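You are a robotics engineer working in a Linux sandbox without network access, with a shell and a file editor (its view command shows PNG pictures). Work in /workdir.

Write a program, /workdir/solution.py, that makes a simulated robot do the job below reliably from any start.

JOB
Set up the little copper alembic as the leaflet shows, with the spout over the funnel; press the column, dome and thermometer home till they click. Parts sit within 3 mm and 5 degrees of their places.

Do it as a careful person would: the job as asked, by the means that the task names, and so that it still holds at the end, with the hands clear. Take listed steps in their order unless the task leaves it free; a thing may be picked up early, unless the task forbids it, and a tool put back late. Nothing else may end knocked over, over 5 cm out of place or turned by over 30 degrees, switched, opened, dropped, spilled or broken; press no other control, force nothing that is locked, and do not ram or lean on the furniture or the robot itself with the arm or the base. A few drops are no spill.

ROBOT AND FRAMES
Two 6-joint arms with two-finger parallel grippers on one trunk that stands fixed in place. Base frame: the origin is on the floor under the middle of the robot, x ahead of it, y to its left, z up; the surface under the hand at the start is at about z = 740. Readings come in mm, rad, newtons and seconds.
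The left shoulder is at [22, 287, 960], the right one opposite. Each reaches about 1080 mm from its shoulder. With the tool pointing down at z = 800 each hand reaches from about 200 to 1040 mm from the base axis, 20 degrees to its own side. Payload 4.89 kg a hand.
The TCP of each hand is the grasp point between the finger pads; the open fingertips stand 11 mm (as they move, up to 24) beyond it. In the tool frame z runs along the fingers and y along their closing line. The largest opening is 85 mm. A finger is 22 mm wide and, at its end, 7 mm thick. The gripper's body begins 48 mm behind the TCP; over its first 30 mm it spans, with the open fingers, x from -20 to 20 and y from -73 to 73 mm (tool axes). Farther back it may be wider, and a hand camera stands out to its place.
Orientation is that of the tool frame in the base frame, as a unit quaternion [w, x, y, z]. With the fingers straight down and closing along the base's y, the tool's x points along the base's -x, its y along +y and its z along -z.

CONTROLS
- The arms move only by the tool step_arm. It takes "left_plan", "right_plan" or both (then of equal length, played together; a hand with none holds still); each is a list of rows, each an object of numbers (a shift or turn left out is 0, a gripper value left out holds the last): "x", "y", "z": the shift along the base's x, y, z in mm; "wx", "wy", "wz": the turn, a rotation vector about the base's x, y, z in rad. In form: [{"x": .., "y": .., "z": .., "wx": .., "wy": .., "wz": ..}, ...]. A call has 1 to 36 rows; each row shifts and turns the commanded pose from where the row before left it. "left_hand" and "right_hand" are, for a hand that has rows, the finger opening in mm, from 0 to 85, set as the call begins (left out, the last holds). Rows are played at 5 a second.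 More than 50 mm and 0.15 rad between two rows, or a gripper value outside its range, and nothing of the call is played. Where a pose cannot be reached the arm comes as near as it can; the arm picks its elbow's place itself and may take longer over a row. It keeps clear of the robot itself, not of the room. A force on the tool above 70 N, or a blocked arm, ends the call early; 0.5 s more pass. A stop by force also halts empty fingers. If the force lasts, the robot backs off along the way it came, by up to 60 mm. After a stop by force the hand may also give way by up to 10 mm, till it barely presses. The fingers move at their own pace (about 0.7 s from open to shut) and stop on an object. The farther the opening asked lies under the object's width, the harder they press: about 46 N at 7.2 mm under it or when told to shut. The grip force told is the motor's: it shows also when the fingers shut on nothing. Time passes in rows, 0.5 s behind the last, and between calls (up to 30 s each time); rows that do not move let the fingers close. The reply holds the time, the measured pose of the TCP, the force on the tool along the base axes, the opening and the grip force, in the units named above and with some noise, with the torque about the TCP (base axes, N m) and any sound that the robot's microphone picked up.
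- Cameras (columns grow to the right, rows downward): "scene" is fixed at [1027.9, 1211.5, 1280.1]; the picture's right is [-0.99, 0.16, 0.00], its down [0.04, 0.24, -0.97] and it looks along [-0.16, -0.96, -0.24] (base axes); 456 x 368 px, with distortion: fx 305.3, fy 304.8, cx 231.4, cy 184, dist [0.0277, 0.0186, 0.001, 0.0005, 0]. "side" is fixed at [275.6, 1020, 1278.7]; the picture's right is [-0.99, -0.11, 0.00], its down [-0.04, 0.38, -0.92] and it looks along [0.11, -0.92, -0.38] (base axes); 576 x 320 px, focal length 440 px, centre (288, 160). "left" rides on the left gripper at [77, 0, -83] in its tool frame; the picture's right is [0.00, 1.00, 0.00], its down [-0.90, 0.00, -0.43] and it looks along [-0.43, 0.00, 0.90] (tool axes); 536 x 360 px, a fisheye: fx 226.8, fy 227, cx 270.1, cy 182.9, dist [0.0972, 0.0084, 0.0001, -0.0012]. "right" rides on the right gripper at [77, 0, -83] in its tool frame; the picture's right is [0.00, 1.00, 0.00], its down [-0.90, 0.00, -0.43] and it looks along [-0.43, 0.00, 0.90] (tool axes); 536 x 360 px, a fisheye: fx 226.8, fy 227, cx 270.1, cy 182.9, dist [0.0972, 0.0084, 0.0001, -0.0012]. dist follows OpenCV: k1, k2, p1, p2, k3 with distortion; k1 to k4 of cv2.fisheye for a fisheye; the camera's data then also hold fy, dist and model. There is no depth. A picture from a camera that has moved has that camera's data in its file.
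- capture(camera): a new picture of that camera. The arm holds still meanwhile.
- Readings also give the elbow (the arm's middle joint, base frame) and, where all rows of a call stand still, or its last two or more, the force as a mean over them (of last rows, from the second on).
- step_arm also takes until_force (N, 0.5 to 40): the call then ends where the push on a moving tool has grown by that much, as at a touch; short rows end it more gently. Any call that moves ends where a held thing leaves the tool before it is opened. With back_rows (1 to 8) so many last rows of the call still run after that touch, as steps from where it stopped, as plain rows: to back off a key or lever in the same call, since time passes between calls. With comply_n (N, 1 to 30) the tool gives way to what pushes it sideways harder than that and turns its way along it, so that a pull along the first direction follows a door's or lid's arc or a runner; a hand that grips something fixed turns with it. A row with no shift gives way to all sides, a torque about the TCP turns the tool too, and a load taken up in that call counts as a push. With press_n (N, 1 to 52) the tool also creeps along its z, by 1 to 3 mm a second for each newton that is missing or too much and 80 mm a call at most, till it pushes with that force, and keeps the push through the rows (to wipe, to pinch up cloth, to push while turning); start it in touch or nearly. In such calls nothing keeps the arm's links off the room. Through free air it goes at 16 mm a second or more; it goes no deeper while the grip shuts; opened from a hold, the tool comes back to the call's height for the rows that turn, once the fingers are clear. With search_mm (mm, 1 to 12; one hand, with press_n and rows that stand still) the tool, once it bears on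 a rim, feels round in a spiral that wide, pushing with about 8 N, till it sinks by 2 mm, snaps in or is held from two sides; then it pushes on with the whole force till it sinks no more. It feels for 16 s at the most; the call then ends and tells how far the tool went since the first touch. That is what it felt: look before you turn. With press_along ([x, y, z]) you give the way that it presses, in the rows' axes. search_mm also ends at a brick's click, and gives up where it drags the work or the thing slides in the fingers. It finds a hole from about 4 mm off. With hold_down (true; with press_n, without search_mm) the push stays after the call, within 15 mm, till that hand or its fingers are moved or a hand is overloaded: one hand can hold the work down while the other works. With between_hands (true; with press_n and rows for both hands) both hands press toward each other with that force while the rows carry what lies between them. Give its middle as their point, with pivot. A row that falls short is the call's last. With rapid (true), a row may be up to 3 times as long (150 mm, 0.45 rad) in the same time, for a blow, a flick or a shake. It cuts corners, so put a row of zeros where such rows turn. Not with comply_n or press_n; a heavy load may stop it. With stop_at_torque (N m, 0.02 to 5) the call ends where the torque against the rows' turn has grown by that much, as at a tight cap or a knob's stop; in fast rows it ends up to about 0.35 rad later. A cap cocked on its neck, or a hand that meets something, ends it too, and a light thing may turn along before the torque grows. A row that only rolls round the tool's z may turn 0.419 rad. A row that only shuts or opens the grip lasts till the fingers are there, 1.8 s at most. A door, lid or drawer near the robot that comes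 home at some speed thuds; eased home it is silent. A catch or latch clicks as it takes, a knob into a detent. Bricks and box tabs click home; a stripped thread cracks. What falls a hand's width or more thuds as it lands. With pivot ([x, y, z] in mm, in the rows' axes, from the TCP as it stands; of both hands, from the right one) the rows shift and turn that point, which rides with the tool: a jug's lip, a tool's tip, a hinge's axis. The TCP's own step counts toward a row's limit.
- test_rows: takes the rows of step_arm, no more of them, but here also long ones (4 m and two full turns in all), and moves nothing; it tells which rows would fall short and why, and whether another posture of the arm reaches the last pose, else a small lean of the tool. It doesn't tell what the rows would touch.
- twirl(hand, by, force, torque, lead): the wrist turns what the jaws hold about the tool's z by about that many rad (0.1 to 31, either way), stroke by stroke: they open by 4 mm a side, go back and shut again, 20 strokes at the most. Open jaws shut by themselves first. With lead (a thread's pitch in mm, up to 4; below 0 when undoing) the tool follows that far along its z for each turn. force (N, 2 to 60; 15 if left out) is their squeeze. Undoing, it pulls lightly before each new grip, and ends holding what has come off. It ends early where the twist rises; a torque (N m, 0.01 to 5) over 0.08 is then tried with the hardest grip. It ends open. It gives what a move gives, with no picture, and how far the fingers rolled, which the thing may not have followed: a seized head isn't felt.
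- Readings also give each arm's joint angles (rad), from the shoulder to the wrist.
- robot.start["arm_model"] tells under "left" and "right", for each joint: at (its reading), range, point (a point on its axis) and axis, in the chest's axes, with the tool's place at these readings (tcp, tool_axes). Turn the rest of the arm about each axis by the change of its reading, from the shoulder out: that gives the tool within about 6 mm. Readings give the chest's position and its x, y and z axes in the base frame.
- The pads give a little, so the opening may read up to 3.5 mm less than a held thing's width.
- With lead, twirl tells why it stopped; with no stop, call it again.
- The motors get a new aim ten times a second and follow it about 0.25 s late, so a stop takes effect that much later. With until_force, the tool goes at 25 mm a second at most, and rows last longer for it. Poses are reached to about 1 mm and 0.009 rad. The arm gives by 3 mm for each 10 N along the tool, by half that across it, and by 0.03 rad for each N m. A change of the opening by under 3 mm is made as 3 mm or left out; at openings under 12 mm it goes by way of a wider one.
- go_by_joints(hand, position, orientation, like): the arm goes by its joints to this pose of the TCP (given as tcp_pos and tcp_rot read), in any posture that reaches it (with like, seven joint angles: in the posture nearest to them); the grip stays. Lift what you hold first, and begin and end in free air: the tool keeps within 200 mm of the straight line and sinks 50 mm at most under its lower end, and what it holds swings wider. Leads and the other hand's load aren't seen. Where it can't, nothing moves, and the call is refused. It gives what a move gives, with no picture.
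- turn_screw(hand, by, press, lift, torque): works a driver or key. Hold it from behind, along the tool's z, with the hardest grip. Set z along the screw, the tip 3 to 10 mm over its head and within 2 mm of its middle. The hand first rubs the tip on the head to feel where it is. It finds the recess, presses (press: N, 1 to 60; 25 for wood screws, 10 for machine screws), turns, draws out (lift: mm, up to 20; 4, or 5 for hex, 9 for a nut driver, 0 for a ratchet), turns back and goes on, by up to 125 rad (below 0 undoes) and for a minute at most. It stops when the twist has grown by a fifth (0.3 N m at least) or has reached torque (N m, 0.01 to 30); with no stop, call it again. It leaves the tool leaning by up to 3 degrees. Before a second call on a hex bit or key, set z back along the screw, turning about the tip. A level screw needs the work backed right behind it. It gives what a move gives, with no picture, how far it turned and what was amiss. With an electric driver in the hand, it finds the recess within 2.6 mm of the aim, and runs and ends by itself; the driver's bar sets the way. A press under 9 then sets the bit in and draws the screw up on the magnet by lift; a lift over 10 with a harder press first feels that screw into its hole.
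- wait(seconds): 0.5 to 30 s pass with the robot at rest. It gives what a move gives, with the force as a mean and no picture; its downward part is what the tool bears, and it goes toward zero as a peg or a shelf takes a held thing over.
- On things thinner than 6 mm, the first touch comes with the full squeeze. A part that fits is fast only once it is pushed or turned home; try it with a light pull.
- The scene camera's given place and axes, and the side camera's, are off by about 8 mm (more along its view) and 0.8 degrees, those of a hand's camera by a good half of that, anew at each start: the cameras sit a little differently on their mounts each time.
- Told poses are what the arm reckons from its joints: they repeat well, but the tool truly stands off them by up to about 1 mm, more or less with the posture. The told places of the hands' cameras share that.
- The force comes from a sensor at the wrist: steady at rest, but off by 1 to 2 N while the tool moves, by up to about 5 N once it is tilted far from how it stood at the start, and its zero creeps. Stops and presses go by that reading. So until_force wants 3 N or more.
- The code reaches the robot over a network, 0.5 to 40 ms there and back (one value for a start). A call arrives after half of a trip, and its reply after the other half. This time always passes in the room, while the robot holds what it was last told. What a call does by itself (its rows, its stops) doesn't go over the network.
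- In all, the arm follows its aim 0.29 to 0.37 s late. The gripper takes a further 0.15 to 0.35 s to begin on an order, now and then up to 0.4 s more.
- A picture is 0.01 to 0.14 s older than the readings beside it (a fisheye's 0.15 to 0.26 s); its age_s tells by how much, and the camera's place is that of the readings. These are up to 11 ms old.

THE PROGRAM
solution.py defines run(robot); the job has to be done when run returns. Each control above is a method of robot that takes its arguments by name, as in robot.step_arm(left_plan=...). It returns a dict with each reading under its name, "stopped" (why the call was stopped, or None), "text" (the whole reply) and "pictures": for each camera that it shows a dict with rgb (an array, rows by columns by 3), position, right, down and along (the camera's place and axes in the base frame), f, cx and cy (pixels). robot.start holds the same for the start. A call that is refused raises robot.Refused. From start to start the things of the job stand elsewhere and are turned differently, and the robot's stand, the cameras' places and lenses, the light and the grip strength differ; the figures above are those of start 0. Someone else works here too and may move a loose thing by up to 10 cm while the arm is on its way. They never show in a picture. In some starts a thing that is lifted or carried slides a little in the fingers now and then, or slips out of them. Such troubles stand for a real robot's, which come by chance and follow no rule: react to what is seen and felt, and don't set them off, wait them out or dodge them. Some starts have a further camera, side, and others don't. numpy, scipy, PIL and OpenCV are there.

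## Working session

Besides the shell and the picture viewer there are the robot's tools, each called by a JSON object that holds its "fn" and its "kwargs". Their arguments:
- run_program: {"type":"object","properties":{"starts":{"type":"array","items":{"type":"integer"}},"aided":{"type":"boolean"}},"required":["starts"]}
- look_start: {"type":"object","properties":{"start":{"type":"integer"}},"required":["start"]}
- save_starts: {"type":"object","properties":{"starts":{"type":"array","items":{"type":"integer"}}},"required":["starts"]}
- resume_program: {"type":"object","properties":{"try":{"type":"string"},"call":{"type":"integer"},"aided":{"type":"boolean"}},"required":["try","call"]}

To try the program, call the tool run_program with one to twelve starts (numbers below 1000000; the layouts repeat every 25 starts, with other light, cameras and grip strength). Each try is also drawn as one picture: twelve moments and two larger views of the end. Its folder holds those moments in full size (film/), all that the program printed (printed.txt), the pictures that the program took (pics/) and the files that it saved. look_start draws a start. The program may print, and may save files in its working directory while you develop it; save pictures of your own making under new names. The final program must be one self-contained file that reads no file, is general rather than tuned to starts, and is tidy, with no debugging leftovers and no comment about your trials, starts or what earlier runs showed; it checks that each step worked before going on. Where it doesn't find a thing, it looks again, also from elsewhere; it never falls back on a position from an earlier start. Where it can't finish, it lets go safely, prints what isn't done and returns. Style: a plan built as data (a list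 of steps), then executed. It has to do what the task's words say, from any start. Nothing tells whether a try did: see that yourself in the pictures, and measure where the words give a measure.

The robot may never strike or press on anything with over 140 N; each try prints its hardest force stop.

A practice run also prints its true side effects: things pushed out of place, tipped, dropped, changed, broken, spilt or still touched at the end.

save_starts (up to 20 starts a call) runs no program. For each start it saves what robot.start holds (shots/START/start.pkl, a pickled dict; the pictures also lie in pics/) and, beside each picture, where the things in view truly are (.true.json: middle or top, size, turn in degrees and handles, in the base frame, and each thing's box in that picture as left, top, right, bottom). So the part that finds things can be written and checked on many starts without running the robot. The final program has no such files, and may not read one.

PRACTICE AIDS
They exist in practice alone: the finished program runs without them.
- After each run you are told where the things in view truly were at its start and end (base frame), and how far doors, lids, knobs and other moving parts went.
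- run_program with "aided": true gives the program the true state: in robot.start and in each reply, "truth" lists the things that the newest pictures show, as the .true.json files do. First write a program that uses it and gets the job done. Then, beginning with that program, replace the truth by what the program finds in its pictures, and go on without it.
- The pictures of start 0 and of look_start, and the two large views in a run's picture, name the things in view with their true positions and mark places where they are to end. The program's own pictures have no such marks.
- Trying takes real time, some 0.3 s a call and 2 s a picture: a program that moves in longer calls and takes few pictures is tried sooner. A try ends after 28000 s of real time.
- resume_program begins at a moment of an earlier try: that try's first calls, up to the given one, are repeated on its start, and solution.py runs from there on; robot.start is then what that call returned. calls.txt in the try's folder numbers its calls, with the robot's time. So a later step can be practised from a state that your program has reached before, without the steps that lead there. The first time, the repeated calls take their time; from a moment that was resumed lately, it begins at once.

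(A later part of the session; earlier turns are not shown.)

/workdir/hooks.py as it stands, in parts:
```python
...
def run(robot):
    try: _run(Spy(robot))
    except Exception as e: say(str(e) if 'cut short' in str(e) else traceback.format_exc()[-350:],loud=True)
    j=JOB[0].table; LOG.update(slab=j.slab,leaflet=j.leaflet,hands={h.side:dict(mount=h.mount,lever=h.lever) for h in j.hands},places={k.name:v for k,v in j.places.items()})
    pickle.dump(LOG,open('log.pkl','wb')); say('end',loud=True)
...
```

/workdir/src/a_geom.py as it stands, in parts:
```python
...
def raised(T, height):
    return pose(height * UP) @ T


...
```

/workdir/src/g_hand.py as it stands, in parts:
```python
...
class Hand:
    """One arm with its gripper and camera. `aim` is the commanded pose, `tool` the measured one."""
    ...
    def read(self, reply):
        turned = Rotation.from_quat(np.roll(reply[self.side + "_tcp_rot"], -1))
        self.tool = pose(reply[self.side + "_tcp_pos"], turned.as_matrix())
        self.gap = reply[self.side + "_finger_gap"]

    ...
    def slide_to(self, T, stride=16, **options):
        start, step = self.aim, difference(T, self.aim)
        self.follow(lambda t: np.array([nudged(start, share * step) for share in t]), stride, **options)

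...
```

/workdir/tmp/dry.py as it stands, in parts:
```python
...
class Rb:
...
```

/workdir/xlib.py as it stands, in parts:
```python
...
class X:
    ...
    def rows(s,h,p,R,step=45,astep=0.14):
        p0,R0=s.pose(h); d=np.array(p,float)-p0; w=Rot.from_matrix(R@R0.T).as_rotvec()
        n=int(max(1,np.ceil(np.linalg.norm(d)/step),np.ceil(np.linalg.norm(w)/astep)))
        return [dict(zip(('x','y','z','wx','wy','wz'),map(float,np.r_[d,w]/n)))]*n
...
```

```bash
cd /workdir; cat src/f_find.py src/g_hand.py
```

```text
# ---------------------------------------------------------------- searching in pictures

# Mean and spread of log(red / green), log(green / blue) and log(green), each against the board's.
COLOURS = {"copper": [(0.7, 1.05, -0.7), (0.3, 0.55, 0.7)], "brass": [(0.33, 1.4, -0.2), (0.15, 0.55, 0.45)],
           "iron": [(0.27, 0.35, -1.65), (0.25, 0.35, 0.5)], "blue": [(-0.3, -0.65, -1.0), (0.45, 0.3, 0.6)],
           "white": [(0.06, 0.02, 0.35), (0.06, 0.08, 0.4)], "steel": [(0.11, 0.12, -0.4), (0.11, 0.2, 0.6)],
           "paper": [(0.08, 0.05, 0.3), (0.07, 0.08, 0.4)]}
IN_SHADE = {"white": "steel"}
CONVINCING, CERTAIN = 0.48, 0.6
SIGHT_LINES = unit(np.array([[np.cos(2.4 * k) * np.sqrt(1 - z * z), np.sin(2.4 * k) * np.sqrt(1 - z * z), z]
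                             for k, z in enumerate(np.linspace(-0.997, 0.997, 300))]))


def floor_height(points):
    """The height of the slab, the board or the table under points in the slab's frame."""
    under = [((points[..., :2] > b.low[:2]) & (points[..., :2] < b.high[:2])).all(axis=-1) for b in (SLAB, BOARD)]
    return np.select(under, [SLAB.high[2], BOARD.high[2]], TABLE.high[2])


@cache
def sketches(part):
    """For each of the sight lines: points of the part's outline, their tangents, and points of its face."""
    result, shapes = [], part.shapes[:part.body]
    skin = np.concatenate([shape.skin(part.radius / 5) for shape in shapes])
    for eye in part.middle + 300 * SIGHT_LINES:
        points, tangents, weight = (np.concatenate(a) for a in zip(*(s.outline(eye, part.radius / 9) for s in shapes)))
        covered = hidden(np.r_[points, skin], eye, [(shapes, np.eye(4))])
        total, face = np.cumsum(weight * ~covered[:len(points)]), skin[~covered[len(points):]]
        some = np.searchsorted(total, total[-1] * np.arange(0.5, 48) / 48)
        result.append((points[some], tangents[some], face[np.linspace(0, len(face) - 1, 16).astype(int)]))
    return [np.array(a) for a in zip(*result)]


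@cache
def attitudes(part):
    """The ways in which a part may stand or lie, as poses over the point of the floor under its middle."""
    if not part.round:
        turns = [(heading, 0, 0) for heading in range(0, 360, 10)] + list(
            itertools.product(range(0, 360, 10), (80, 90, 100), (-100, -90, -80, 80, 90, 100)))
    else:
        turns = [(heading, tilt, 0) for tilt in range(0, 181, 12)
                 for heading in np.linspace(0, 360, 1 + int(27 * np.sin(np.radians(tilt))), endpoint=False)]
    return np.array([part.on_floor(turn(UP, heading) @ turn(EY, tilt) @ turn(UP, roll))
                     for heading, tilt, roll in turns])


def board_grey(views, slab):
    """The logarithm of the board's colour in the pictures of one camera."""
    board = apply(slab, grid(range(-215, -95, 20), range(-390, 391, 20), [-22]))
    light = np.concatenate([sample(np.log(view.rgb + 8), view.project(board)[None])[0, view.sees(board, [])]
                            for view in views])
    return np.median(light[light[:, 0] - light[:, 2] < 0.5], axis=0)


class Clues:
    """What one picture offers to a search: edges by direction, colours, and what is not yet explained."""

    def __init__(self, view):
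        self.view, self.colours = view, {}
        self.tint = (np.log(view.rgb + 8) - view.hand.grey) @ np.float32([[1, 0, 0], [-1, 1, 1], [0, -1, 0]])
        self.tint[..., 2] = np.minimum(self.tint[..., 2], 0.5)
        dx, dy = (cv2.Sobel(view.rgb, -1, *order) / (4 * view.rgb.mean(axis=2, keepdims=True) + 160)
                  for order in ((1, 0), (0, 1)))
        power, twice = dot(dx, dx) + dot(dy, dy), np.arctan2(2 * dot(dx, dy), dot(dx, dx) - dot(dy, dy))
        self.edge = power / (power + 0.2 ** 2)
        self.edges = [self.edge * np.maximum(np.cos(twice - k * np.pi / 4), 0) ** 2 for k in range(8)]
        self.open = view.inside(grid(*map(range, power.shape))[:, ::-1]).reshape(power.shape).astype(np.float32)
        self.cover(*view.fingers)

    def explain(self, shapes, T):
        self.cover(shapes, T)
        self.view.discount(shapes, T)

    def cover(self, shapes, T):
        for shape in shapes:
            outline = cv2.convexHull(self.view.project(apply(T, shape.skin(12))).round().astype(np.int32))
            cv2.fillConvexPoly(self.open, outline, 0)
            cv2.polylines(self.open, [outline], True, 0, 3)

    def colour(self, name):
        if name not in self.colours:
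            mean, width = np.array(COLOURS[name], np.float32)
            self.colours[name] = np.exp(-0.5 * np.sum(((self.tint - mean) / width) ** 2, axis=2))
        return self.colours[name]

    def at(self, image, points):
        """An image's values where points fall, and whether they are in open view."""
        uv = self.view.project(points).reshape(-1, points.shape[-2], 2)
        return sample(image, uv).reshape(points.shape[:-1]), sample(self.open, uv).reshape(points.shape[:-1])

    def stack(self, colour, stride):
        """The eight edge maps and the colour map, forgiving a miss by about the stride, with a wide border."""
        maps = [cv2.dilate(edge * self.open, np.ones((stride | 1,) * 2)) for edge in self.edges]
        maps = [cv2.blur(m, (stride | 1,) * 2) - 0.6 * cv2.blur(m, (6 * stride + 5,) * 2) + 0.3 for m in maps]
        maps.append(cv2.blur(self.colour(colour) * self.open, (stride | 1,) * 2))
        return np.pad(np.clip(190 * np.array(maps), 0, 255).astype(np.uint8), ((0, 0), *[(14 * stride,) * 2] * 2))


def find_leaflet(clues, slab):
    """The pose at which the leaflet's border has paper on its inner side and none on its outer side."""
    (x0, y0, _), (x1, y1, _) = LEAFLET.low, LEAFLET.high
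    inner, outer = (apply(LEAFLET.frame, Block((x0 - m, y0 - m, 0), (x1 + m, y1 + m, 0)).outline(None, 40 + m / 9)[0])
                    for m in (-9, 9))
    papers, best = [cv2.blur(clue.colour("paper"), (5, 5)) for clue in clues], np.array([300, -120, 0])
    for ranges in [(range(-120, 121, 15), range(-240, 241, 15), range(-25, 26, 5)), [range(-9, 10, 3)] * 2 + [(-2, 0, 2)]]:
        trials = best + grid(*ranges)
        poses = np.array([slab @ pose((x, y, TABLE.high[2])) @ turn(UP, heading) for x, y, heading in trials])
        score = 0
        for sign, border in ((1, inner), (-1, outer)):
            values, visible = np.array([c.at(paper, apply(poses, border)) for c, paper in zip(clues, papers)]).swapaxes(0, 1)
            score = score + sign * np.mean((values * visible).sum(axis=0) / (visible.sum(axis=0) + 0.3), axis=1)
        best = trials[score.argmax()]
    return poses[score.argmax()]


def likely_spots(part, clues, slab, count):
    """Places on the floor over which the pictures agree on something of the part's size and colour."""
    xs, ys, size = range(-288, 400, 8), range(-528, 529, 8), part.radius if part.round else 30
    spots = grid(xs, ys, [0])
    spots[:, 2] = floor_height(spots)
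    points, total, seen = apply(slab, spots) + np.array([0.1, 0.3, 0.55, 0.8])[:, None, None] * part.height * UP, 0, 0
    for clue in clues:
        colour, edge = (cv2.GaussianBlur(m * clue.open, (0, 0), size / 3.5) for m in (clue.colour(part.colour), clue.edge))
        value, visible = clue.at(np.log(colour * edge + 2e-3) + 6.2, points)
        visible = visible * np.minimum(350 / norm(points - clue.view.eye), 1) ** 3
        total, seen = total + value * visible, seen + visible
    merit = (total / (seen + 0.3)).max(axis=0).reshape(len(xs), len(ys))
    merit, best = (merit - 0.6 * cv2.GaussianBlur(merit, (0, 0), size / 5)).ravel(), []
    merit[TABLE.distance(spots - 40 * UP) > 0] = -9
    for _ in range(count):
        best.append(spots[merit.argmax()].copy())
        merit[norm(spots - best[-1]) < max(25, 0.8 * size)] = -9
    return apply(slab, best)


def match_sketches(part, clues, slab, spot, stacks):
    """How well the part's sketches match near a spot, and the pose in which they match best, for a few tilts."""
    step, poses = max(2.4, 0.075 * part.radius), attitudes(part)
    places = spot + grid(*[step * np.arange(-9, 10)] * 2, [-10, -5, 0, 5])
    middle, total, seen = spot + 0.4 * part.height * UP, 0, 0
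    for clue in nearest([clue for clue in clues if clue.at(clue.open, middle[None])[0] > 0.5], middle, 7, []):
        view = clue.view
        stride = max(1, round(step * view.focal[0] / norm(middle - view.eye)))
        if (clue, stride) not in stacks:
            stacks[clue, stride] = sliding_window_view(clue.stack(part.colour, stride), (28 * stride + 1,) * 2, (1, 2))
        sight = ((view.eye - middle) @ poses[:, :3, :3] @ SIGHT_LINES.T).argmax(axis=1)
        points, tangents, face = (a[sight] for a in sketches(part))
        uv = view.project(spot + apply(poses, np.concatenate([points, face], axis=1)))
        run = view.project(spot + apply(poses, points + 0.1 * tangents)) - uv[:, :48]
        channel = np.full(uv.shape[:2], 8)
        channel[:, :48] = np.round(np.arctan2(-run[..., 0], run[..., 1]) * 8 / np.pi) % 8
        u, v = np.clip(uv.round(), 0, np.subtract(view.rgb.shape[1::-1], 1)).astype(int).T
        response = stacks[clue, stride][..., ::stride, ::stride][channel.T, v, u].sum(axis=0, dtype=np.uint16)
        shift = (view.project(places + middle - spot) - view.project(middle)) / stride
        across, down = np.clip(shift.round() + 14, 0, 28).astype(int).T
        visible = clue.at(clue.open, places + middle - spot)[0]
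        total, seen = total + (response[:, down, across] / np.float32(64 * 190) - 0.3) * visible, seen + visible
    if np.isscalar(seen):
        return []
    score, band = total / (seen + 0.7), np.digitize(angle(poses[:, :3, 2], UP), [30, 65, 115, 150])
    found = []
    for members in (np.flatnonzero(band == k) for k in set(band)):
        k, place = np.unravel_index(score[members].argmax(), (len(members), len(places)))
        found.append((score[members[k], place], pose(places[place]) @ poses[members[k]]))
    return found


def nearest(clues, point, count, others):
    ranked = sorted(clues, key=lambda clue: norm(point - clue.view.eye))
    return list(itertools.islice((clue for clue in ranked if clue.view.sees(point[None], others)[0]), count))


def likeness(part, T, clues, others):
    """How well edges and colours bear out that a part is at a pose."""
    share, _ = support(part.shapes[:part.body], T, [clue.view for clue in clues], others)
    points, values = apply(T, part.core), [np.zeros(5)]
    for clue in clues:
        colour = np.maximum(clue.colour(part.colour), clue.colour(IN_SHADE.get(part.colour, part.colour)))
        values.append(clue.at(colour, points)[0][clue.view.sees(points, others)])
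    return share * min(np.concatenate(values).mean() / 0.25, 1)


def settle(part, T, clues, others):
    """The pose near T that suits the pictures best, after its merit."""
    near = nearest(clues, apply(T, part.middle), 6, others)
    reaches = ROUGH if part.round else (7, 7, 5, 5) + ROUGH
    T = fit(part.shapes[:part.body], T, [clue.view for clue in near], others, reaches)
    return likeness(part, T, near, others), T


def search(part, clues, slab, others, hints):
    """The best pose for a part among the hints or else anywhere on the table, after its merit."""
    rated = [(0, None)] + [settle(part, T, clues, others) for T in hints]
    if max(merit for merit, _ in rated) < CERTAIN:
        stacks, tried = {}, []
        guesses = [guess for spot in likely_spots(part, clues, slab, 18)
                   for guess in match_sketches(part, clues, slab, spot, stacks)]
        for _, T in sorted(guesses, key=lambda guess: -guess[0] - 0.02 * (guess[1][2, 2] > 0.85)):
            if len(tried) < 8 and all(norm(apply(T, part.middle) - apply(U, part.middle)) > 0.3 * part.radius
                                      or angle(T[:3, 2], U[:3, 2]) > 20 for U in tried):
                tried.append(T)
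        for merit, T in (settle(part, T, clues, others) for T in tried):
            points = apply(inv(slab) @ T, part.core)
            afloat = abs((points[:, 2] - floor_height(points)).min())
            rated.append((merit - 0.02 * np.clip(afloat - 2.5, 0, 10), T))
    return max(rated, key=lambda entry: entry[0])


def spun(part, T, clues, others):
    """T, turned about the part's axis till what stands out from its round body lies where the pictures show it."""
    near, others = nearest(clues, apply(T, part.middle), 6, others), [(part.shapes[:part.body], T), *others]
    spout = np.concatenate([shape.skin(5) for shape in part.shapes[part.body:]])

    def evidence(U):
        share, length = support(part.shapes[part.body:], U, [clue.view for clue in near], others)
        colour = np.mean([clue.at(clue.colour(part.colour), apply(U, spout))[0] for clue in near])
        return (share + colour - 0.4) * length

    return max((T @ turn(UP, spin) for spin in range(0, 360, 3)), key=evidence)


# ---------------------------------------------------------------- driving a hand

GIVE = 0.42  # mm by which a press leaves the commanded pose ahead of the tool, for each newton


class Trouble(Exception):
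    """Something went wrong that a fresh look and another attempt may mend."""


@dataclass
class Load:
    """A part in a hand: where it came from, its pose in the tool frame, and how far off the camera reads that."""
    part: Part
    grip: Grip
    origin: np.ndarray
    held: np.ndarray
    misreading: np.ndarray
    lost: bool = False


class Hand:
    """One arm with its gripper and camera. `aim` is the commanded pose, `tool` the measured one."""

    def __init__(self, robot, side):
        self.robot, self.side, self.arm = robot, side, Arm(side)
        self.read(robot.start)
        picture = robot.start["pictures"][side]
        self.lever = camera_axes(picture).T @ (picture["position"] - self.tool[:3, 3])
        self.camera = inv(self.tool) @ pose(picture["position"], camera_axes(picture))
        self.mount, self.grey = np.eye(4), None
        self.aim, self.load, self.clicked = self.tool, None, False

    def read(self, reply):
        turned = Rotation.from_quat(np.roll(reply[self.side + "_tcp_rot"], -1))
        self.tool = pose(reply[self.side + "_tcp_pos"], turned.as_matrix())
        self.gap = reply[self.side + "_finger_gap"]

    @property
    def posture(self):
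        return self.arm.solve(self.aim)

    @property
    def carried(self):
        return self.tool @ self.load.held

    def play(self, poses, gap=None, **options):
        """One call through the poses. Returns why it was stopped, if it was."""
        rows = [dict(zip(("x", "y", "z", "wx", "wy", "wz"), difference(b, a).tolist()))
                for a, b in zip([self.aim, *poses], poses)]
        if gap is not None:
            options[self.side + "_hand"] = float(gap)
        reply = self.robot.step_arm(**{self.side + "_plan": rows}, **options)
        self.read(reply)
        self.aim = self.tool if reply["stopped"] else poses[-1]
        self.clicked |= bool(re.search("heard:.*(snap|click)", reply["text"]))
        if self.load and ("left the tool" in str(reply["stopped"]) or self.gap < self.load.grip.width - 4.5):
            self.load.lost = True
            raise Trouble(f"the {self.load.part.name} slipped out of the fingers")
        return reply["stopped"]

    def follow(self, path, stride, gap=None, **options):
        """Runs gently along a path, a function of 0..1, with at most about `stride` mm in a row."""
        coarse = path(np.linspace(0, 1, 9))
        steps = np.array([difference(b, a) for a, b in zip(coarse, coarse[1:])])
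        rows = int(13 * max(norm(steps[:, :3]).max(), 340 * norm(steps[:, 3:]).max()) / stride) + 2
        calls = rows // 33 + 1
        for k in range(calls):
            ease = (1 - np.cos(np.linspace(0, np.pi, rows // calls + 2)[1:])) / 2
            poses = path((k + ease) / calls)
            stopped = self.play([*poses, poses[-1]], gap, **options)
            if stopped:
                raise Trouble(f"the {self.side} arm was stopped: {stopped}")
        lag = difference(self.tool, self.aim)
        self.aim = self.tool if norm(lag[:3]) > 1.5 else nudged(self.aim, 0.4 * lag)
        if norm(lag[:3]) > 8:
            raise Trouble(f"the {self.side} arm fell short")

    def swing_to(self, posture, gap=None):
        start = self.posture
        self.follow(lambda t: self.arm.pose(start + t[:, None] * (posture - start))[0], 34 if self.load else 46, gap)

    def slide_to(self, T, stride=16, **options):
        start, step = self.aim, difference(T, self.aim)
        self.follow(lambda t: np.array([nudged(start, share * step) for share in t]), stride, **options)

    def feel_down(self, distance):
        """Sinks slowly till the hand touches something, and tells whether it did."""
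        for heights in np.array_split(np.arange(distance), int(distance / 36) + 1):
            if self.play([raised(self.aim, -1 - k) for k in range(len(heights))], until_force=4):
                return True
        return False

    def press(self, force, **options):
        if not self.play([self.aim] * 8, press_n=force, press_along=[0, 0, -1], **options):
            self.aim = raised(self.tool, -GIVE * force)

    def press_till_click(self, travel):
        """Presses harder and harder, till something clicks or the hand has sunk by more than travel."""
        height = self.tool[2, 3]
        for force in (18, 23, 28, 34, 40, 46, 52, 52):
            if not self.clicked and height - self.tool[2, 3] < travel:
                self.press(force)

    def set_gap(self, gap):
        self.play([self.aim] * 6, gap)

    def let_go(self):
        grip, self.load = self.load.grip, None
        self.play([self.tool] * 6, grip.opening)

    def picture(self):
        return View(self.robot.capture(camera=self.side)["pictures"][self.side], self)

    def see_load(self, others):
        """How the camera sees the load shifted in the fingers, which leave it free only along their faces."""
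        view, shapes, axes = self.picture(), self.load.part.shapes, np.kron(np.eye(2), self.tool[:3, :3])
        stiffness = axes @ np.diag([0.3, 30, 0.1, 3e4, 6e2, 3e4]) @ axes.T
        pivots = [turn(EY, pitch) @ self.load.held for pitch in (-30, -20, -10, 0, 10, 20, 30)]
        slides = [raised(self.tool @ held, -drop) for held in pivots for drop in (0, 6, 12)]
        for starts in ([self.carried], slides):
            poses = [fit(shapes, T, [view], others, COARSE, stiffness) for T in starts]
            share, T = max(((support(shapes, T, [view], others)[0], T) for T in poses), key=lambda entry: entry[0])
            if share > 0.48:
                return difference(inv(self.tool) @ T, self.load.held)
        return self.load.misreading

    def check_load(self, others):
        """Notes where the load has slid to, if it has."""
        shift = self.see_load(others) - self.load.misreading
        if norm(shift[:3]) > 1.2 or norm(shift[3:]) > 0.025:
            self.load.held = nudged(self.load.held, shift)
```

```bash
cd /workdir; cat src/h_table.py
```

```text
# ---------------------------------------------------------------- getting about and knowing where things are

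SIGHT = unit(np.array([-0.3, 0, 0.95]))
VIEW_TURNS = np.array([turn(UP, heading) @ turn(EY, lean) @ DOWN
                       for heading in range(-180, 180, 20) for lean in (-32, -15, 0, 17)])
LEAFLET_ZONE = Block((150, -520, -32), (545, 100, 240))
PARTS_ZONE = Block((-270, -520, -32), (545, 520, 118))


class Table:
    """The poses of the slab, the leaflet and the parts. A part without a place is in a hand or has to be found."""

    def __init__(self, robot):
        self.hands = [Hand(robot, "left"), Hand(robot, "right")]
        self.first_views = [View(robot.start["pictures"][hand.side], hand) for hand in self.hands]
        self.slab, self.leaflet = find_slab(self.first_views), None
        self.places, self.last_seen, self.seated = {}, {}, set()

    def other(self, hand):
        return self.hands[hand is self.hands[0]]

    @property
    def missing(self):
        held = [hand.load.part for hand in self.hands if hand.load]
        return [part for part in PLAINEST_FIRST if part not in self.places and part not in held]

    def forget(self, part):
        self.seated.discard(part)
        self.last_seen[part] = self.places.pop(part)

    def things(self, but=None):
        """What may stand in the way of a look at a part."""
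        fixed = [(FITTINGS[4:], self.slab)] + ([] if self.leaflet is None else [([LEAFLET], self.leaflet)])
        return fixed + [(part.shapes, T) for part, T in self.places.items() if part is not but]

    def room(self, hand, gap, places=None, load=None, other_posture=None, wary=True):
        """Where a hand may go; while parts are missing, a wary one stays above all that may stand on the table."""
        zones = [SLAB, BOARD, TABLE, SHIRT, *SCREENS, *TOWEL_RAIL] + ([PARTS_ZONE] if wary and self.missing else [])
        blocks = [block.at(self.slab) for block in zones] + ROBOT_BODY
        blocks.append(LEAFLET_ZONE.at(self.slab) if self.leaflet is None else LEAFLET.at(self.leaflet).grown(7))
        skins = [apply(T, part.skin) for part, T in (self.places if places is None else places).items()]
        other = self.other(hand).arm
        clouds = [(cKDTree(np.concatenate(skins + [apply(self.slab, FITTINGS_SKIN)])), 0),
                  other.cloud(other.home if other_posture is None else other_posture)]
        return Room(hand.arm, gap, blocks, clouds, load)

    def travel(self, hand, posture, gap=None):
        """Takes a hand, with its load, round everything to a posture."""
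        load = apply(hand.load.held, hand.load.part.hull) if hand.load else None
        room = self.room(hand, max(hand.gap, gap or 0), None, load, self.other(hand).posture)
        for margin, detour in [(TRAVEL_MARGIN, 130), (6, 70), (4, 200), (WORK_MARGIN, 100)]:
            route = room.route(hand.posture, posture, margin, detour)
            if route is not None:
                for stop in route[1:]:
                    hand.swing_to(stop, gap)
                return
        raise Trouble(f"the {hand.side} arm has no free way")

    def park(self, hand):
        if norm((hand.posture - hand.arm.home) * JOINT_WEIGHT) > 20:
            self.travel(hand, hand.arm.home)

    def withdraw(self, hand):
        """Draws a hand back along its fingers and up out of the parts, as far as there is room."""
        room = self.room(hand, hand.gap, other_posture=self.other(hand).posture, wary=False)
        top = apply(self.slab, PARTS_ZONE.high)[2] + 45
        for move in (lambda T, s: backed(T, s * STANDOFF), lambda T, s: raised(T, s * max(top - T[2, 3], 0))):
            poses = np.array([move(hand.aim, share) for share in np.linspace(0, 1, 9)])
            clearance = room.clearance_at(poses)
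            free = np.cumprod(clearance > min(clearance[0] - 3, WORK_MARGIN)).sum()
            hand.slide_to(poses[max(free - 1, 0)], 12)

    def look(self, hand, point, distance, count, at=None):
        """Pictures of a point from so many different sides, as far as the hand gets there."""
        self.park(self.other(hand))
        tools = np.concatenate([VIEW_TURNS] * 2)
        sights, far = tools[:, :3, :3] @ SIGHT, np.repeat([1, 1.35], len(VIEW_TURNS))
        eyes = point - distance * far[:, None] * sights
        tools[:, :3, 3] = eyes - tools[:, :3, :3] @ hand.camera[:3, 3]
        postures = hand.arm.solve(tools)
        free = np.flatnonzero(self.room(hand, 85).clearance(postures) > 2 * TRAVEL_MARGIN)
        probes, things = point + 18 * np.array([EX, EY, -EX, -EY, UP]), self.things(at)
        merit = np.array([-12. * hidden(probes, eyes[k], things).sum() - 45 * (far[k] - 1) for k in free])
        views, novelty = [], np.full(len(free), 55.)
        while len(views) < count and np.isfinite(merit).any():
            pick = np.argmax(merit + novelty - norm((postures[free] - hand.posture) * JOINT_WEIGHT) / 45)
            k, merit[pick] = free[pick], -np.inf
            self.travel(hand, postures[k], 85)
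            views.append(hand.picture())
            novelty = np.minimum(novelty, 0.8 * angle(sights[free], sights[k])
                                 + 0.15 * angle(tools[free, :3, 0], tools[k, :3, 0]))
        return views

    def sweep(self, shift):
        """Pictures of the slab and of both ends of the table, from places that vary with shift."""
        views = []
        for hand, side in zip(self.hands, (1, -1)):
            views += self.look(hand, apply(self.slab, (-shift, shift * side, 0)), 260, 4)
            views += self.look(hand, apply(self.slab, (shift - 50, (300 + shift) * side, 0)), 320, 4)
        return views

    def survey(self):
        """Finds the slab, calibrates both cameras on it, and finds the leaflet and the parts."""
        for shift in (0, 40, -40):
            views = self.sweep(shift)
            for guess in (self.slab, find_slab(views)):
                for hand in self.hands:
                    hand.mount = np.eye(4)
                self.slab, share = calibrate(guess, views, self.hands)
                if share > 0.45:
                    for hand in self.hands:
                        hand.grey = board_grey([view for view in views + self.first_views if view.hand is hand], self.slab)
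                    self.leaflet = find_leaflet([Clues(view) for view in views], self.slab)
                    return self.search(views)
        raise Trouble("the slab is not to be seen")

    def search(self, views):
        """Looks through pictures for all missing parts."""
        clues = [Clues(view) for view in views]
        for clue in clues:
            clue.view.discount(FITTINGS, self.slab)
            for shapes, T in self.things()[1:]:
                clue.explain(shapes, T)
        for part in self.missing:
            hints = [self.slab @ NECK_REST] if part is NECK else []
            if part in self.last_seen:
                hints += [self.last_seen[part], STEP_OF[part].pose(self.slab)]
            merit, T = search(part, clues, self.slab, self.things(), hints)
            if merit > CONVINCING:
                self.places[part] = spun(part, T, clues, self.things()) if part.body else T
                for clue in clues:
                    clue.explain(part.shapes[:part.body], T)

    def find_missing(self):
        """Looks for missing parts round where they were last seen, then all over the table."""
        for part, distance in itertools.product(self.missing, (280, 400)):
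            if part in self.missing and part in self.last_seen:
                point = apply(self.last_seen[part], part.middle)
                point[2] = self.slab[2, 3] + 40
                views = self.look(self.hands[int(point[1] < 0)], point, distance, 5)
                self.notice_moves(views)
                self.search(views)
        for shift in (40, -40):
            if self.missing:
                views = self.sweep(shift)
                for part in set(self.places) - self.seated:
                    self.forget(part)
                self.search(views)
        if self.missing:
            raise Trouble(f"the {self.missing[0].name} is not to be seen")

    def is_gone(self, part, views):
        """Whether the pictures ought to show a part at its place, and don't."""
        T, others = self.places[part], self.things(part)
        near = [view for view in views if norm(view.eye - T[:3, 3]) < 450]
        share, length = support(part.shapes, T, near, others)
        if length < 3.5 * part.radius or share > 0.45:
            return False
        U = fit(part.shapes, T, near, others, ROUGH, np.diag([1, 1, 1, 3e3, 3e3, 3e3]))
        return support(part.shapes, U, near, others)[0] < 0.4

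    def notice_moves(self, views, parts=None):
        for part in parts or set(self.places) - self.seated:
            if self.is_gone(part, views):
                self.forget(part)

    def measure(self, part, views, upright=False):
        """Fits a part to fresh pictures, if it is still about where it was."""
        others, clues = self.things(part), [Clues(view) for view in views]
        stiffness = np.diag([0, 0, 0, 1, 1, 0]) * (3e4 if upright else 1e3)
        T = fit(part.shapes[:part.body], self.places[part], views, others, COARSE, stiffness)
        if likeness(part, T, clues, others) < 0.42:
            self.forget(part)
            raise Trouble(f"the {part.name} is not where it was")
        if part.body:
            T = fit(part.shapes, spun(part, T, clues, others), views, others, FINE, stiffness)
        self.places[part] = T

    def inspect(self, hand, part, count):
        """Has a close look at a part, and returns the pictures."""
        views = self.look(hand, apply(self.places[part], part.middle), 200, count, part)
        self.measure(part, views, part in self.seated)
        self.expect_unmoved(views)
        return views

    def expect_unmoved(self, views, parts=None):
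        self.notice_moves(views, parts)
        if self.missing:
            raise Trouble(f"the {self.missing[0].name} has been moved")

    def free_spots(self, part):
        """A few roomy and level places on the board, as poses."""
        spots = grid(range(-190, 91, 20), range(-360, 361, 20), [BOARD.high[2]])
        reach = part.radius * np.array([EX, EY, -EX, -EY])
        level = (floor_height(spots[:, None] + reach) == BOARD.high[2]).all(axis=1)
        skins = [apply(inv(self.slab) @ T, other.hull) for other, T in self.places.items() if other is not part]
        room = cKDTree(np.concatenate(skins + [FITTINGS_SKIN])[:, :2]).query(spots[:, :2])[0]
        merit = np.where(level & (room > part.radius + 12), room - 0.1 * abs(spots[:, 1]), -np.inf)
        chosen = []
        while len(chosen) < 4 and np.isfinite(merit).any():
            chosen.append(spots[merit.argmax()])
            merit[norm(spots - chosen[-1]) < 90] = -np.inf
        return [self.slab @ pose(spot) for spot in chosen]

    def resting_places(self, part):
        """Pairs of poses: where a part may be let go of for the time being, and where it then comes to rest."""
        if part is NECK:
            return [[self.slab @ NECK_REST @ turn(UP, heading)] * 2 for heading in (0, -15, 25, 180, 160, 195)]
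        spots = self.free_spots(part)
        return [[spot @ part.on_floor(turn(UP, heading) @ turn(EY, t)) for t in (tilt, part.resting_tilt(tilt))]
                for tilt in (0, -45, -90) if tilt or part.stands
                for heading in (range(0, 360, 45) if tilt or part.keyed else [0]) for spot in spots]
```

```bash
cd /workdir; cat src/i_job.py hooks.py mishaps.py tmp/dry.py
```

```text
# ---------------------------------------------------------------- doing the job

ATTEMPTS = 6


@dataclass
class Carry:
    """One way to take a part to a goal: the tool's pose where it picks it and where it places it."""
    cost: float
    hand: Hand
    grip: Grip
    pick: np.ndarray
    place: np.ndarray


class Job:
    def __init__(self, robot):
        self.table = Table(robot)
        self.clicked, self.measured_by, self.doubted, self.regrips = set(), {}, [], 0

    # ---- choosing how to hold a part

    def grasp_costs(self, hand, part, grip, T, lean_limits):
        """What speaks against each grasp of a grip with the part at T; infinite where the hand has no room or leans
        by more than the limit for that slant."""
        tools = (T @ grip.grasps).reshape(-1, 4, 4)
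        lean = angle(tools[:, :3, 2], -UP)
        rest = {other: place for other, place in self.table.places.items() if other is not part}
        wide, shut = self.table.room(hand, grip.opening, {**rest, part: T}), self.table.room(hand, grip.width, rest)
        slack = np.where(lean < np.repeat(lean_limits, grip.grasps.shape[1]), 8., -1)
        for room, poses, margin in [
                (wide, tools, WORK_MARGIN), (shut, tools, WORK_MARGIN), (wide, backed(tools, STANDOFF), TRAVEL_MARGIN),
                (shut, raised(tools, HOVER), TRAVEL_MARGIN), (shut, raised(tools, HOVER / 2), WORK_MARGIN),
                (wide, backed(tools, STANDOFF / 4), WORK_MARGIN), (wide, backed(tools, STANDOFF / 2), WORK_MARGIN)]:
            left = slack > 0
            slack[left] = np.minimum(slack[left], room.clearance_at(poses[left]) - margin)
        cost = np.where(slack > 0, (lean / 15) ** 2 + 0.8 * (8 - slack), np.inf)
        shape = grip.grasps.shape[:2]
        return cost.reshape(shape), tools.reshape(*shape, 4, 4), hand.arm.solve(tools).reshape(*shape, 6)

    def best_carry(self, part, start, goal, hands):
        best = None
        for grip, hand in itertools.product(part.grips, hands):
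            if best and best.cost < grip.dislike:
                continue
            pick_cost, picks, pick_postures = self.grasp_costs(hand, part, grip, start, np.full(len(SLANTS), 68))
            usable = np.isfinite(pick_cost).any(axis=1)
            if not usable.any():
                continue
            place_cost, places, place_postures = self.grasp_costs(hand, part, grip, goal, 100 * usable)
            way = norm((pick_postures[:, :, None] - place_postures[:, None]) * JOINT_WEIGHT)
            stretch = np.maximum(1.3 - pick_postures[..., 2], 0) * 8 + abs(pick_postures[..., 5]) / 3
            cost = (pick_cost + stretch)[:, :, None] + place_cost[:, None] + way / 200 + grip.dislike
            if part.keyed:
                cost[:, ~np.eye(cost.shape[1], dtype=bool)] = np.inf
            cost = np.nan_to_num(cost, nan=np.inf, posinf=np.inf)
            slant, a, b = np.unravel_index(cost.argmin(), cost.shape)
            if cost.min() < (best.cost if best else np.inf):
                best = Carry(cost.min(), hand, grip, picks[slant, a], places[slant, b])
        return best

    def goal(self, step):
        """Where the part of a step goes: at its place, as far as the play in what carries it allows."""
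        goal = step.pose(self.table.slab)
        if step.on:
            height = step.place[2] + step.depth - STEP_OF[step.on].place[2]
            off = (apply(self.table.places[step.on], height * UP) - goal[:3, 3]) * [1, 1, 0]
            goal = pose(unit(off) * max(norm(off) - step.play, 0)) @ goal
        return goal

    # ---- handling a part

    def fetch(self, hand, part, goal):
        """Takes a part up and brings it over a goal."""
        table = self.table
        views = table.inspect(hand, part, 2)
        planned = table.places[part]
        carry = self.best_carry(part, planned, goal, [hand])
        if not carry:
            raise Trouble(f"the {hand.side} hand has no room to take the {part.name}")
        table.travel(hand, hand.arm.solve(backed(carry.pick, STANDOFF)), carry.grip.opening)
        views.append(hand.picture())
        table.expect_unmoved(views[-1:], [part])
        table.measure(part, views)
        T, grasp = table.places[part], inv(planned) @ carry.pick
        if not part.keyed:
            T = T @ swing(EX, (inv(T) @ planned)[:3, 0] * [1, 1, 0])
        hand.slide_to(backed(T @ grasp, 45))
        hand.slide_to(T @ grasp, 6, until_force=7)
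        table.expect_unmoved([hand.picture()], [part])
        hand.set_gap(max(carry.grip.width - 14, 0))
        table.forget(part)
        if abs(hand.gap - carry.grip.width) > 4:
            hand.set_gap(carry.grip.opening)
            raise Trouble(f"the fingers missed the {part.name}")
        held = inv(grasp)
        held[[0, 2], 3] = (inv(hand.tool) @ T)[[0, 2], 3]
        hand.load = Load(part, carry.grip, T, held, np.zeros(6))
        limit = np.repeat([1.2, 0.025], 3)
        hand.load.misreading = np.clip(hand.see_load(table.things()), -limit, limit)
        hand.slide_to(raised(hand.aim, HOVER), 10)
        table.travel(hand, hand.arm.solve(raised(carry.place, HOVER)))

    def hover(self, hand, goal, height):
        """Brings the load to a height over a goal, going by how it now sits in the fingers."""
        hand.check_load(self.table.things())
        if not hand.load.part.keyed:
            goal = pose(goal[:3, 3], (swing(hand.carried[:3, 2], goal[:3, 2]) @ hand.carried)[:3, :3])
        for lift in (max(hand.carried[2, 3] - goal[2, 3] - 15, height), height, height):
            hand.slide_to(raised(goal, lift) @ inv(hand.load.held), 10)

    def release(self, hand, T):
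        self.table.places[hand.load.part] = T
        hand.let_go()
        hand.slide_to(backed(hand.aim, STANDOFF), 12)

    def lower(self, hand, goal, depth, radius, tight=False):
        """Lowers the load into a seat so deep, feeling round for it if it lands on the rim. Tells whether it is in."""
        self.hover(hand, goal, depth + 12)
        if not hand.feel_down(depth + 22):
            return False
        for options in (dict(force=14 if tight else 7), dict(force=10, search_mm=radius)):
            hand.press(**options)
            if (tight and hand.clicked) or hand.carried[2, 3] - goal[2, 3] < depth * (0.75 if tight else 0.5):
                return True
        return False

    def set_down(self, hand, goal):
        self.lower(hand, goal, 14, 4)
        self.release(hand, hand.carried)

    def seat(self, hand, step, goal):
        for radius in (4, 6, 9):
            if self.lower(hand, goal, step.depth, radius, step.click):
                return
            hand.slide_to(raised(hand.tool, 25), 6)
        raise Trouble(f"the {step.part.name} does not go into its seat")

    def press_on_top(self, hand, part):
        """Presses a part home with the fingertips."""
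        table, gap = self.table, 8
        top = pose(apply(table.places[part], part.height * UP))
        tools = np.array([top @ turn(UP, h) @ backed(DOWN, fingertip(gap)) for h in range(0, 360, 15)])
        room = table.room(hand, gap, {other: T for other, T in table.places.items() if other is not part})
        free = tools[np.minimum(room.clearance_at(tools), room.clearance_at(raised(tools, 30))) > WORK_MARGIN]
        if not len(free):
            raise Trouble(f"there is no room to press the {part.name} home")
        tool = free[norm((hand.arm.solve(free) - hand.posture) * JOINT_WEIGHT).argmin()]
        hand.set_gap(gap)
        table.travel(hand, hand.arm.solve(raised(tool, 30)))
        hand.slide_to(raised(tool, 16))
        if hand.feel_down(24):
            hand.press_till_click(9)
        hand.play([raised(hand.tool, height) for height in (2, 5, 9, 14, 18, 20, 20)])
        hand.slide_to(raised(hand.aim, 30), 10)

    def set_aside(self, part, goal=None):
        """Puts a part down on the board; if possible so that it can be taken from there to a goal."""
        table, choice = self.table, None
        for T, rest in table.resting_places(part):
            leads_on = goal is None or self.best_carry(part, rest, goal, table.hands)
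            carry = (leads_on or not choice) and self.best_carry(part, table.places[part], T, table.hands)
            if carry:
                choice = carry.hand, T, rest
                if leads_on:
                    break
        if not choice:
            raise Trouble(f"no hand can take the {part.name}")
        hand, T, rest = choice
        self.fetch(hand, part, T)
        self.set_down(hand, T)
        if T[2, 2] < 0.9:
            table.places[part] = rest
            table.withdraw(hand)
            table.forget(part)

    # ---- the steps

    def confirm(self, hand, step, leniency):
        """Looks whether the part of a step sits where it belongs."""
        table, part = self.table, step.part
        table.inspect(hand, part, 3)
        self.measured_by[part] = hand
        T, goal = table.places[part], step.pose(table.slab)
        distance = norm(apply(T, part.middle[2] * UP) - apply(goal, part.middle[2] * UP))
        degrees = max(angle(T[:3, k], goal[:3, k]) for k in ((0, 2) if part.keyed else (2,)))
        if not self.is_fast(part) and (distance > 2.5 + leniency or degrees > 4 + leniency):
            table.seated.discard(part)
            raise Trouble(f"the {part.name} sits {distance:.1f} mm and {degrees:.0f} degrees off its place")

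    def covering(self, part):
        """The seated parts that stand on or over a part, topmost first."""
        above = [step.part for step in PLAN if part in (step.on, step.over) and step.part in self.table.seated]
        return [top for other in above for top in self.covering(other) + [other]]

    def is_fast(self, part):
        return any(other in self.clicked for other in [part, *self.covering(part)])

    def do(self, step, leniency):
        table, part = self.table, step.part
        if part in self.clicked:
            table.seated.add(part)
            return self.confirm(table.hands[0], step, leniency)
        if self.covering(part) and not self.is_fast(part):
            return self.set_aside(self.covering(part)[0])
        carry = self.best_carry(part, table.places[part], self.goal(step), table.hands)
        if not carry:
            self.regrips += 1
            return self.set_aside(part, self.goal(step))
        hand = carry.hand
        if step.on and self.measured_by.get(step.on) is not hand:
            self.confirm(hand, STEP_OF[step.on], leniency + 1)
        goal = self.goal(step)
        self.fetch(hand, part, goal)
        hand.clicked = False
        try:
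            self.seat(hand, step, goal)
            if step.click:
                hand.press_till_click(9)
            self.release(hand, goal)
            if step.flat_top and not hand.clicked:
                self.press_on_top(hand, part)
        finally:
            if step.click and hand.clicked:
                self.clicked.add(part)
        if step.click and not hand.clicked:
            raise Trouble(f"the {part.name} did not click")
        table.seated.add(part)
        self.confirm(hand, step, leniency)

    def get_clear(self):
        """After a trouble: puts back what the hands still hold, and takes them away from the parts."""
        for hand in self.table.hands:
            if hand.load and not hand.load.lost:
                origin = hand.load.origin
                hand.slide_to(raised(hand.tool, 30), 10)
                self.table.travel(hand, hand.arm.solve(raised(origin, HOVER) @ inv(hand.load.held)))
                self.set_down(hand, origin)
            elif hand.load:
                self.table.last_seen[hand.load.part] = hand.carried
                self.doubted = [part for part in self.table.seated if not self.covering(part)]
                hand.let_go()
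            if norm((hand.posture - hand.arm.home) * JOINT_WEIGHT) > 20:
                self.table.withdraw(hand)

    @property
    def to_do(self):
        return [step for step in PLAN if step.part not in self.table.seated]

    def complete(self):
        """Works through the plan; a step that fails, or comes undone, is taken up again."""
        self.table.survey()
        failures, troubled, last_look = dict.fromkeys(PLAN, 0), False, [FUNNEL, COOLER]
        while self.to_do or troubled or self.doubted or last_look:
            step = (self.to_do or PLAN[-1:])[0]
            try:
                if troubled:
                    self.get_clear()
                    troubled = False
                elif self.table.missing:
                    self.table.find_missing()
                elif self.doubted:
                    part = self.doubted.pop()
                    if part in self.table.seated:
                        self.confirm(self.measured_by.get(part, self.table.hands[0]), STEP_OF[part], 1)
                elif self.to_do:
                    self.do(step, 0.4 * failures[step])
                else:
                    self.doubted, last_look = last_look, []
            except Trouble as trouble:
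                print(f"While setting the {step.part.name}: {trouble}")
                failures[step], troubled = failures[step] + 1, True
                if failures[step] > ATTEMPTS:
                    raise
            if self.regrips > 2 * ATTEMPTS:
                raise Trouble(f"no grip takes the {step.part.name} to its place")


def run(robot):
    job = Job(robot)
    try:
        job.complete()
    except (Trouble, robot.Refused) as trouble:
        print(f"Giving up: {trouble}")
    for hand in job.table.hands:
        try:
            job.get_clear()
            job.table.park(hand)
        except (Trouble, robot.Refused) as trouble:
            print(f"The {hand.side} hand is not parked: {trouble}")
    print("Not done: " + ", ".join(step.part.name for step in job.to_do) if job.to_do else "The alembic is set up.")


# ================================================================ development hooks
import pickle, time, traceback, builtins
np.set_printoptions(precision=1,suppress=True,linewidth=200)
LOG=dict(views=[],calls=[],truth={}); JOB=[None]; NOW=dict(tag='',clock=0,calls=0)
NAMES={'spirit burner':BURNER,'iron trivet':TRIVET,'still pot':POT,'herb sieve':SIEVE,'still column':COLUMN,'onion dome':DOME,'little flask':FLASK,'cooler stand':STAND,'little funnel':FUNNEL,'coil cooler':COOLER,'swan neck':NECK,'still thermometer':THERMOMETER}
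LOGF=open('log.txt','w')
def say(*a,loud=False):
    for f in [LOGF]+[None]*loud: builtins.print(f"[{NOW['calls']} {NOW['clock']:.0f}s cpu{time.process_time():.0f}]",*a,file=f,flush=True)
def print(*a):
    say('!!',*a,loud=True); NOW['troubles']=NOW.get('troubles',0)+1
    if NOW['troubles']==13 or (sum('not to be seen' in str(x) for x in a) and NOW.setdefault('unseen',NOW['calls'])<NOW['calls']): raise RuntimeError('cut short in development')
def brief(T):
    L=inv(JOB[0].table.slab)@T; return f"{L[:3,3]} tilt {angle(L[:3,2],UP):.1f} hd {np.degrees(np.arctan2(L[1,0],L[0,0])):.1f}"
def extra(text):
    return [l for l in text.split('chest axes')[-1].split('\n')[1:] if l.strip() and not l.startswith(('stops so far','head pan'))]
def true(part):
    t=[LOG['truth'][n] for n in NAMES if NAMES[n] is part and n in LOG['truth']]
    return (t[0]['centre'],t[0].get('tilt')) if t else ''
class Spy:
    def __init__(s,r): s.r=r; s.start=r.start; s.Refused=r.Refused; s.note(r.start)
    def note(s,reply):
        for t in reply.get('truth') or []:
            o=LOG['truth'].get(t['name'])
            if o and t['name'] in NAMES and norm(np.subtract(o['centre'],t['centre']))>3 and t['name'] not in NOW['tag'] and (t['name'] not in NAMES or NAMES[t['name']].name not in NOW['tag']): say('   TRUTH moved',t['name'],o['centre'],t['centre'],t.get('tilt'))
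            LOG['truth'][t['name']]=t
        NOW['clock']=reply.get('clock',NOW['clock'])
    def step_arm(s,**k):
        NOW['calls']+=1; r=s.r.step_arm(**k); s.note(r); e=[l[:230] for l in extra(r['text']) if 'mean' not in l and 'as much as was asked' not in l]
        h='left' if 'left_plan' in k else 'right'
        LOG['calls'].append(dict(n=NOW['calls'],tag=NOW['tag'],ask={a:b for a,b in k.items() if 'plan' not in a},rows=len(k[h+'_plan']),side=h,clock=r['clock'],stopped=r['stopped'],**{a:r[h+'_'+a] for a in('tcp_pos','tcp_rot','finger_gap','gripper_force','wrist_force','wrist_torque')}))
        if e: say('   robot:',e,'at',r[h+'_tcp_pos'],'gap',r[h+'_finger_gap'],'of',len(k[h+'_plan']),'rows',NOW['tag'])
        return r
    def capture(s,camera):
        NOW['calls']+=1; r=s.r.capture(camera=camera); s.note(r); j=JOB[0].table; h=j.hands[camera=='right']; p=dict(r['pictures'][camera])
        LOG['views'].append(dict(pic=p,side=camera,tool=h.tool,gap=h.gap,tag=NOW['tag'],call=NOW['calls'],truth=r.get('truth'),places={k.name:v for k,v in j.places.items()},held=(h.load.part.name,h.load.held) if h.load else None))
        return r
def wrap(cls,name,show=None):
    f=getattr(cls,name) if cls else globals()[name]
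    def g(*a,**k):
        old=NOW['tag']; NOW['tag']=old+'/'+name+''.join(':'+(x.part if isinstance(x,Step) else x).name for x in a if isinstance(x,(Step,Part)))
        try: r=f(*a,**k)
        finally: NOW['tag']=old
        try: show and show(r,*a,**k)
        except Exception as e: say('hook error',name,repr(e))
        return r
    setattr(cls,name,g) if cls else globals().__setitem__(name,g)
_init=Job.__init__
def init(self,robot): JOB[0]=self; _init(self,robot)
Job.__init__=init
_run=run
def run(robot):
    try: _run(Spy(robot))
    except Exception as e: say(str(e) if 'cut short' in str(e) else traceback.format_exc()[-350:],loud=True)
    j=JOB[0].table; LOG.update(slab=j.slab,leaflet=j.leaflet,hands={h.side:dict(mount=h.mount,lever=h.lever) for h in j.hands},places={k.name:v for k,v in j.places.items()})
    pickle.dump(LOG,open('log.pkl','wb')); say('end',loud=True)
def force(): return LOG['calls'][-1]['wrist_force']
def at(h): return brief(h.carried) if h.load else 'tool '+brief(h.tool)
for n in('do','fetch','seat','press_on_top','confirm','get_clear','set_aside','set_down'): wrap(Job,n)
for n in('survey','find_missing','inspect'): wrap(Table,n)
wrap(None,'calibrate',lambda r,s,v,H: say('slab',r[0][:3,3],round(r[1],2),[difference(h.mount,np.eye(4))*[1,1,1,57,57,57] for h in H]))
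RATED=[]
wrap(None,'settle',lambda r,*a: RATED.append(int(100*r[0])))
wrap(None,'search',lambda r,part,*a: (say(' search',part.name,r[1] is not None and brief(r[1]),int(100*r[0]),sorted(RATED)[::-1][:4],true(part)),RATED.clear()))
wrap(Table,'is_gone',lambda r,t,part,views: (r or len(views)==1) and say('  gone?',part.name,r,np.array(support(part.shapes,t.places[part],views,t.things(part)))*[100,1]))
wrap(Table,'measure',lambda r,t,part,views,*a: say(' measure',part.name,brief(t.places[part]),[int(100*support(part.shapes,t.places[part],[v],t.things(part))[0]) for v in views],'like',int(100*likeness(part,t.places[part],[Clues(v) for v in views],t.things(part))),true(part)))
wrap(Table,'forget',lambda r,t,part: say('  forget',part.name))
wrap(Job,'best_carry',lambda r,self,part,*a: r and 'set_aside' not in NOW['tag'].split('/')[-1] and say(' carry',part.name,r.hand.side,'grip',part.grips.index(r.grip),round(r.cost,1),'lean',angle(r.pick[:3,2],-UP).round(),angle(r.place[:3,2],-UP).round()))
wrap(Hand,'see_load',lambda r,h,o: say('  load',r*[1,1,1,57,57,57],'gap',h.gap))
wrap(Hand,'feel_down',lambda r,h,d: say('  touch',r,at(h),force()))
wrap(Hand,'press',lambda r,h,*a,**k: say('  press',*a,*k.values(),at(h),force(),h.gap))
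wrap(Job,'fetch',lambda r,self,hand,part,goal: say(' fetched',part.name,'for',brief(goal)))
# development only: drops and lays down parts to exercise the recovery
DROP=[]; LAY=[]; RNG=[None]
_init2=Job.__init__
def init2(self,robot):
    _init2(self,robot); g=RNG[0]=np.random.default_rng(int(np.sum(robot.start['pictures']['left']['rgb'],dtype=np.int64)))
    DROP.extend([[FUNNEL,NECK,THERMOMETER][k] for k in g.choice(3,2,False)]+[[STAND,FLASK,COOLER,SIEVE][g.integers(4)]])
    LAY.extend([p for p in [[BURNER,TRIVET,POT,SIEVE,COLUMN,DOME,FLASK,STAND,COOLER][k] for k in g.choice(9,2,False)] if p not in DROP])
    say('drop',[p.name for p in DROP],'lay',[p.name for p in LAY],loud=True)
Job.__init__=init2
_swing=Hand.swing_to
def swing_to(self,posture,gap=None):
    if self.load and self.load.part in DROP:
        DROP.remove(self.load.part); q=self.posture; n=max(norm((posture-q)*JOINT_WEIGHT),1); a=min(RNG[0].uniform(0,90)/n,.5)
        _swing(self,q+a*(posture-q)); self.load.lost=True; T=self.tool
        _swing(self,q+min(a+30/n,1)*(posture-q),self.load.grip.opening); raise Trouble('test drop of '+self.load.part.name)
    _swing(self,posture,gap)
Hand.swing_to=swing_to
_do=Job.do
def do(self,step,leniency):
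    part,t=step.part,self.table
    if part in LAY:
        LAY.remove(part); C=[c for c in t.resting_places(part) if c[0][2,2]<.1]; f=t.resting_places
        t.resting_places=lambda p:[C[k] for k in RNG[0].permutation(len(C))]
        try: return self.set_aside(part)
        finally: del t.resting_places
    _do(self,step,leniency)
Job.do=do
"dry run of solution.py (with hooks) on a kinematic fake; vision is stubbed with the poses of an earlier survey"
import sys,os,pickle,glob; sys.path.insert(0,'/workdir'); os.chdir('/workdir/tmp')
import tools, solution as S
from solution import *
run_,n=sys.argv[1],int(sys.argv[1].split('start')[1])%25
L=pickle.load(open(glob.glob(f'/workdir/runs/{run_}*/log.pkl')[0],'rb')); s=tools.load(n); s['text']='chest axes'; s['stopped']=None
P={st.part:T for st in PLAN for k,T in [v for v in L['views'] if '/do' in v['tag']][0]['places'].items() if k==st.part.name}
class Rb:
    start=s; Refused=OSError
    def capture(self,camera):
        h=S.JOB[0].table.hands[camera=='right']; C=h.tool@h.camera
        return {'pictures':{camera:dict(s['pictures'][camera],position=C[:3,3],right=C[:3,0],down=C[:3,1],along=C[:3,2])}}
    def step_arm(self,**k):
        s['stopped']=None; s['text']='chest axes'
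        for h in('left','right'):
            rows=k.get(h+'_plan',[]); assert len(rows)<=36
            if rows and k.get('until_force')==4: rows=rows[:-10]; s['stopped']='force'
            for r in rows:
                d=np.array([r.get(a,0) for a in ('x','y','z','wx','wy','wz')]); assert norm(d[:3])<=50 and norm(d[3:])<=.15,d
                s[h+'_tcp_pos']=np.array(s[h+'_tcp_pos'])+d[:3]; s['clock']+=.2
                M=Rotation.from_rotvec(d[3:]).as_matrix()@tools.qmat(s[h+'_tcp_rot']); s[h+'_tcp_rot']=np.roll(Rotation.from_matrix(M).as_quat(),1)
            if rows and 'press_n' in k:
                s['stopped']='press'
                if k['press_n']>25 and ('thermometer' not in S.NOW['tag'] or 'top' in S.NOW['tag']): s['text']='chest axes\nheard: snap'
            if h+'_hand' in k: s[h+'_finger_gap']=k[h+'_hand']+(14 if k[h+'_hand']<s[h+'_finger_gap'] and len(rows)==6 and 'fetch' in S.NOW['tag'] else 0)
            if k.get(h+'_hand')==0: s[h+'_finger_gap']=10
        return s
S.calibrate=lambda *a:(L['slab'],1); S.find_slab=lambda v:L['slab']; S.find_leaflet=lambda *a:L['leaflet']; S.fit=lambda sh,T,*a,**k:T; S.support=lambda *a:(1,100); S.likeness=lambda *a:1; S.spun=lambda p,T,*a:T
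S.board_grey=lambda *a:np.full(3,4.7,np.float32)
def search(part,clues,slab,others,hints):
    T=S.JOB[0].table.last_seen.get(part)
    return 1,(T if T is not None and T[2,3]<800 and T[2,2]<.9 else P[part])
S.search=search
S.run(Rb())
```

```bash
cd /workdir; python - <<'E'
s=open('tmp/dry.py').read()
s=s.replace("            if rows and k.get('until_force')==4: rows=rows[:-10]; s['stopped']='force'\n","")
s=s.replace("S.run(Rb())","S.Hand.feel_down=lambda h,d: (h.slide_to(raised(h.aim,10-d)),True)[1]\nS.run(Rb())")
open('tmp/dry.py','w').write(s)
E
nproc; time python tmp/dry.py 012_start75 2>&1 | tail -20
```

```text
2
[0 0s cpu1] drop ['funnel', 'swan neck', 'sieve'] lay ['stand', 'column']
[147 312s cpu24] !! While setting the sieve: test drop of sieve
[442 965s cpu102] !! While setting the funnel: test drop of funnel
[571 1255s cpu122] !! While setting the swan neck: test drop of swan neck
[709 1555s cpu135] !! The alembic is set up.
[709 1555s cpu135] end
real	2m14.698s
user	2m11.779s
sys	0m2.963s
```

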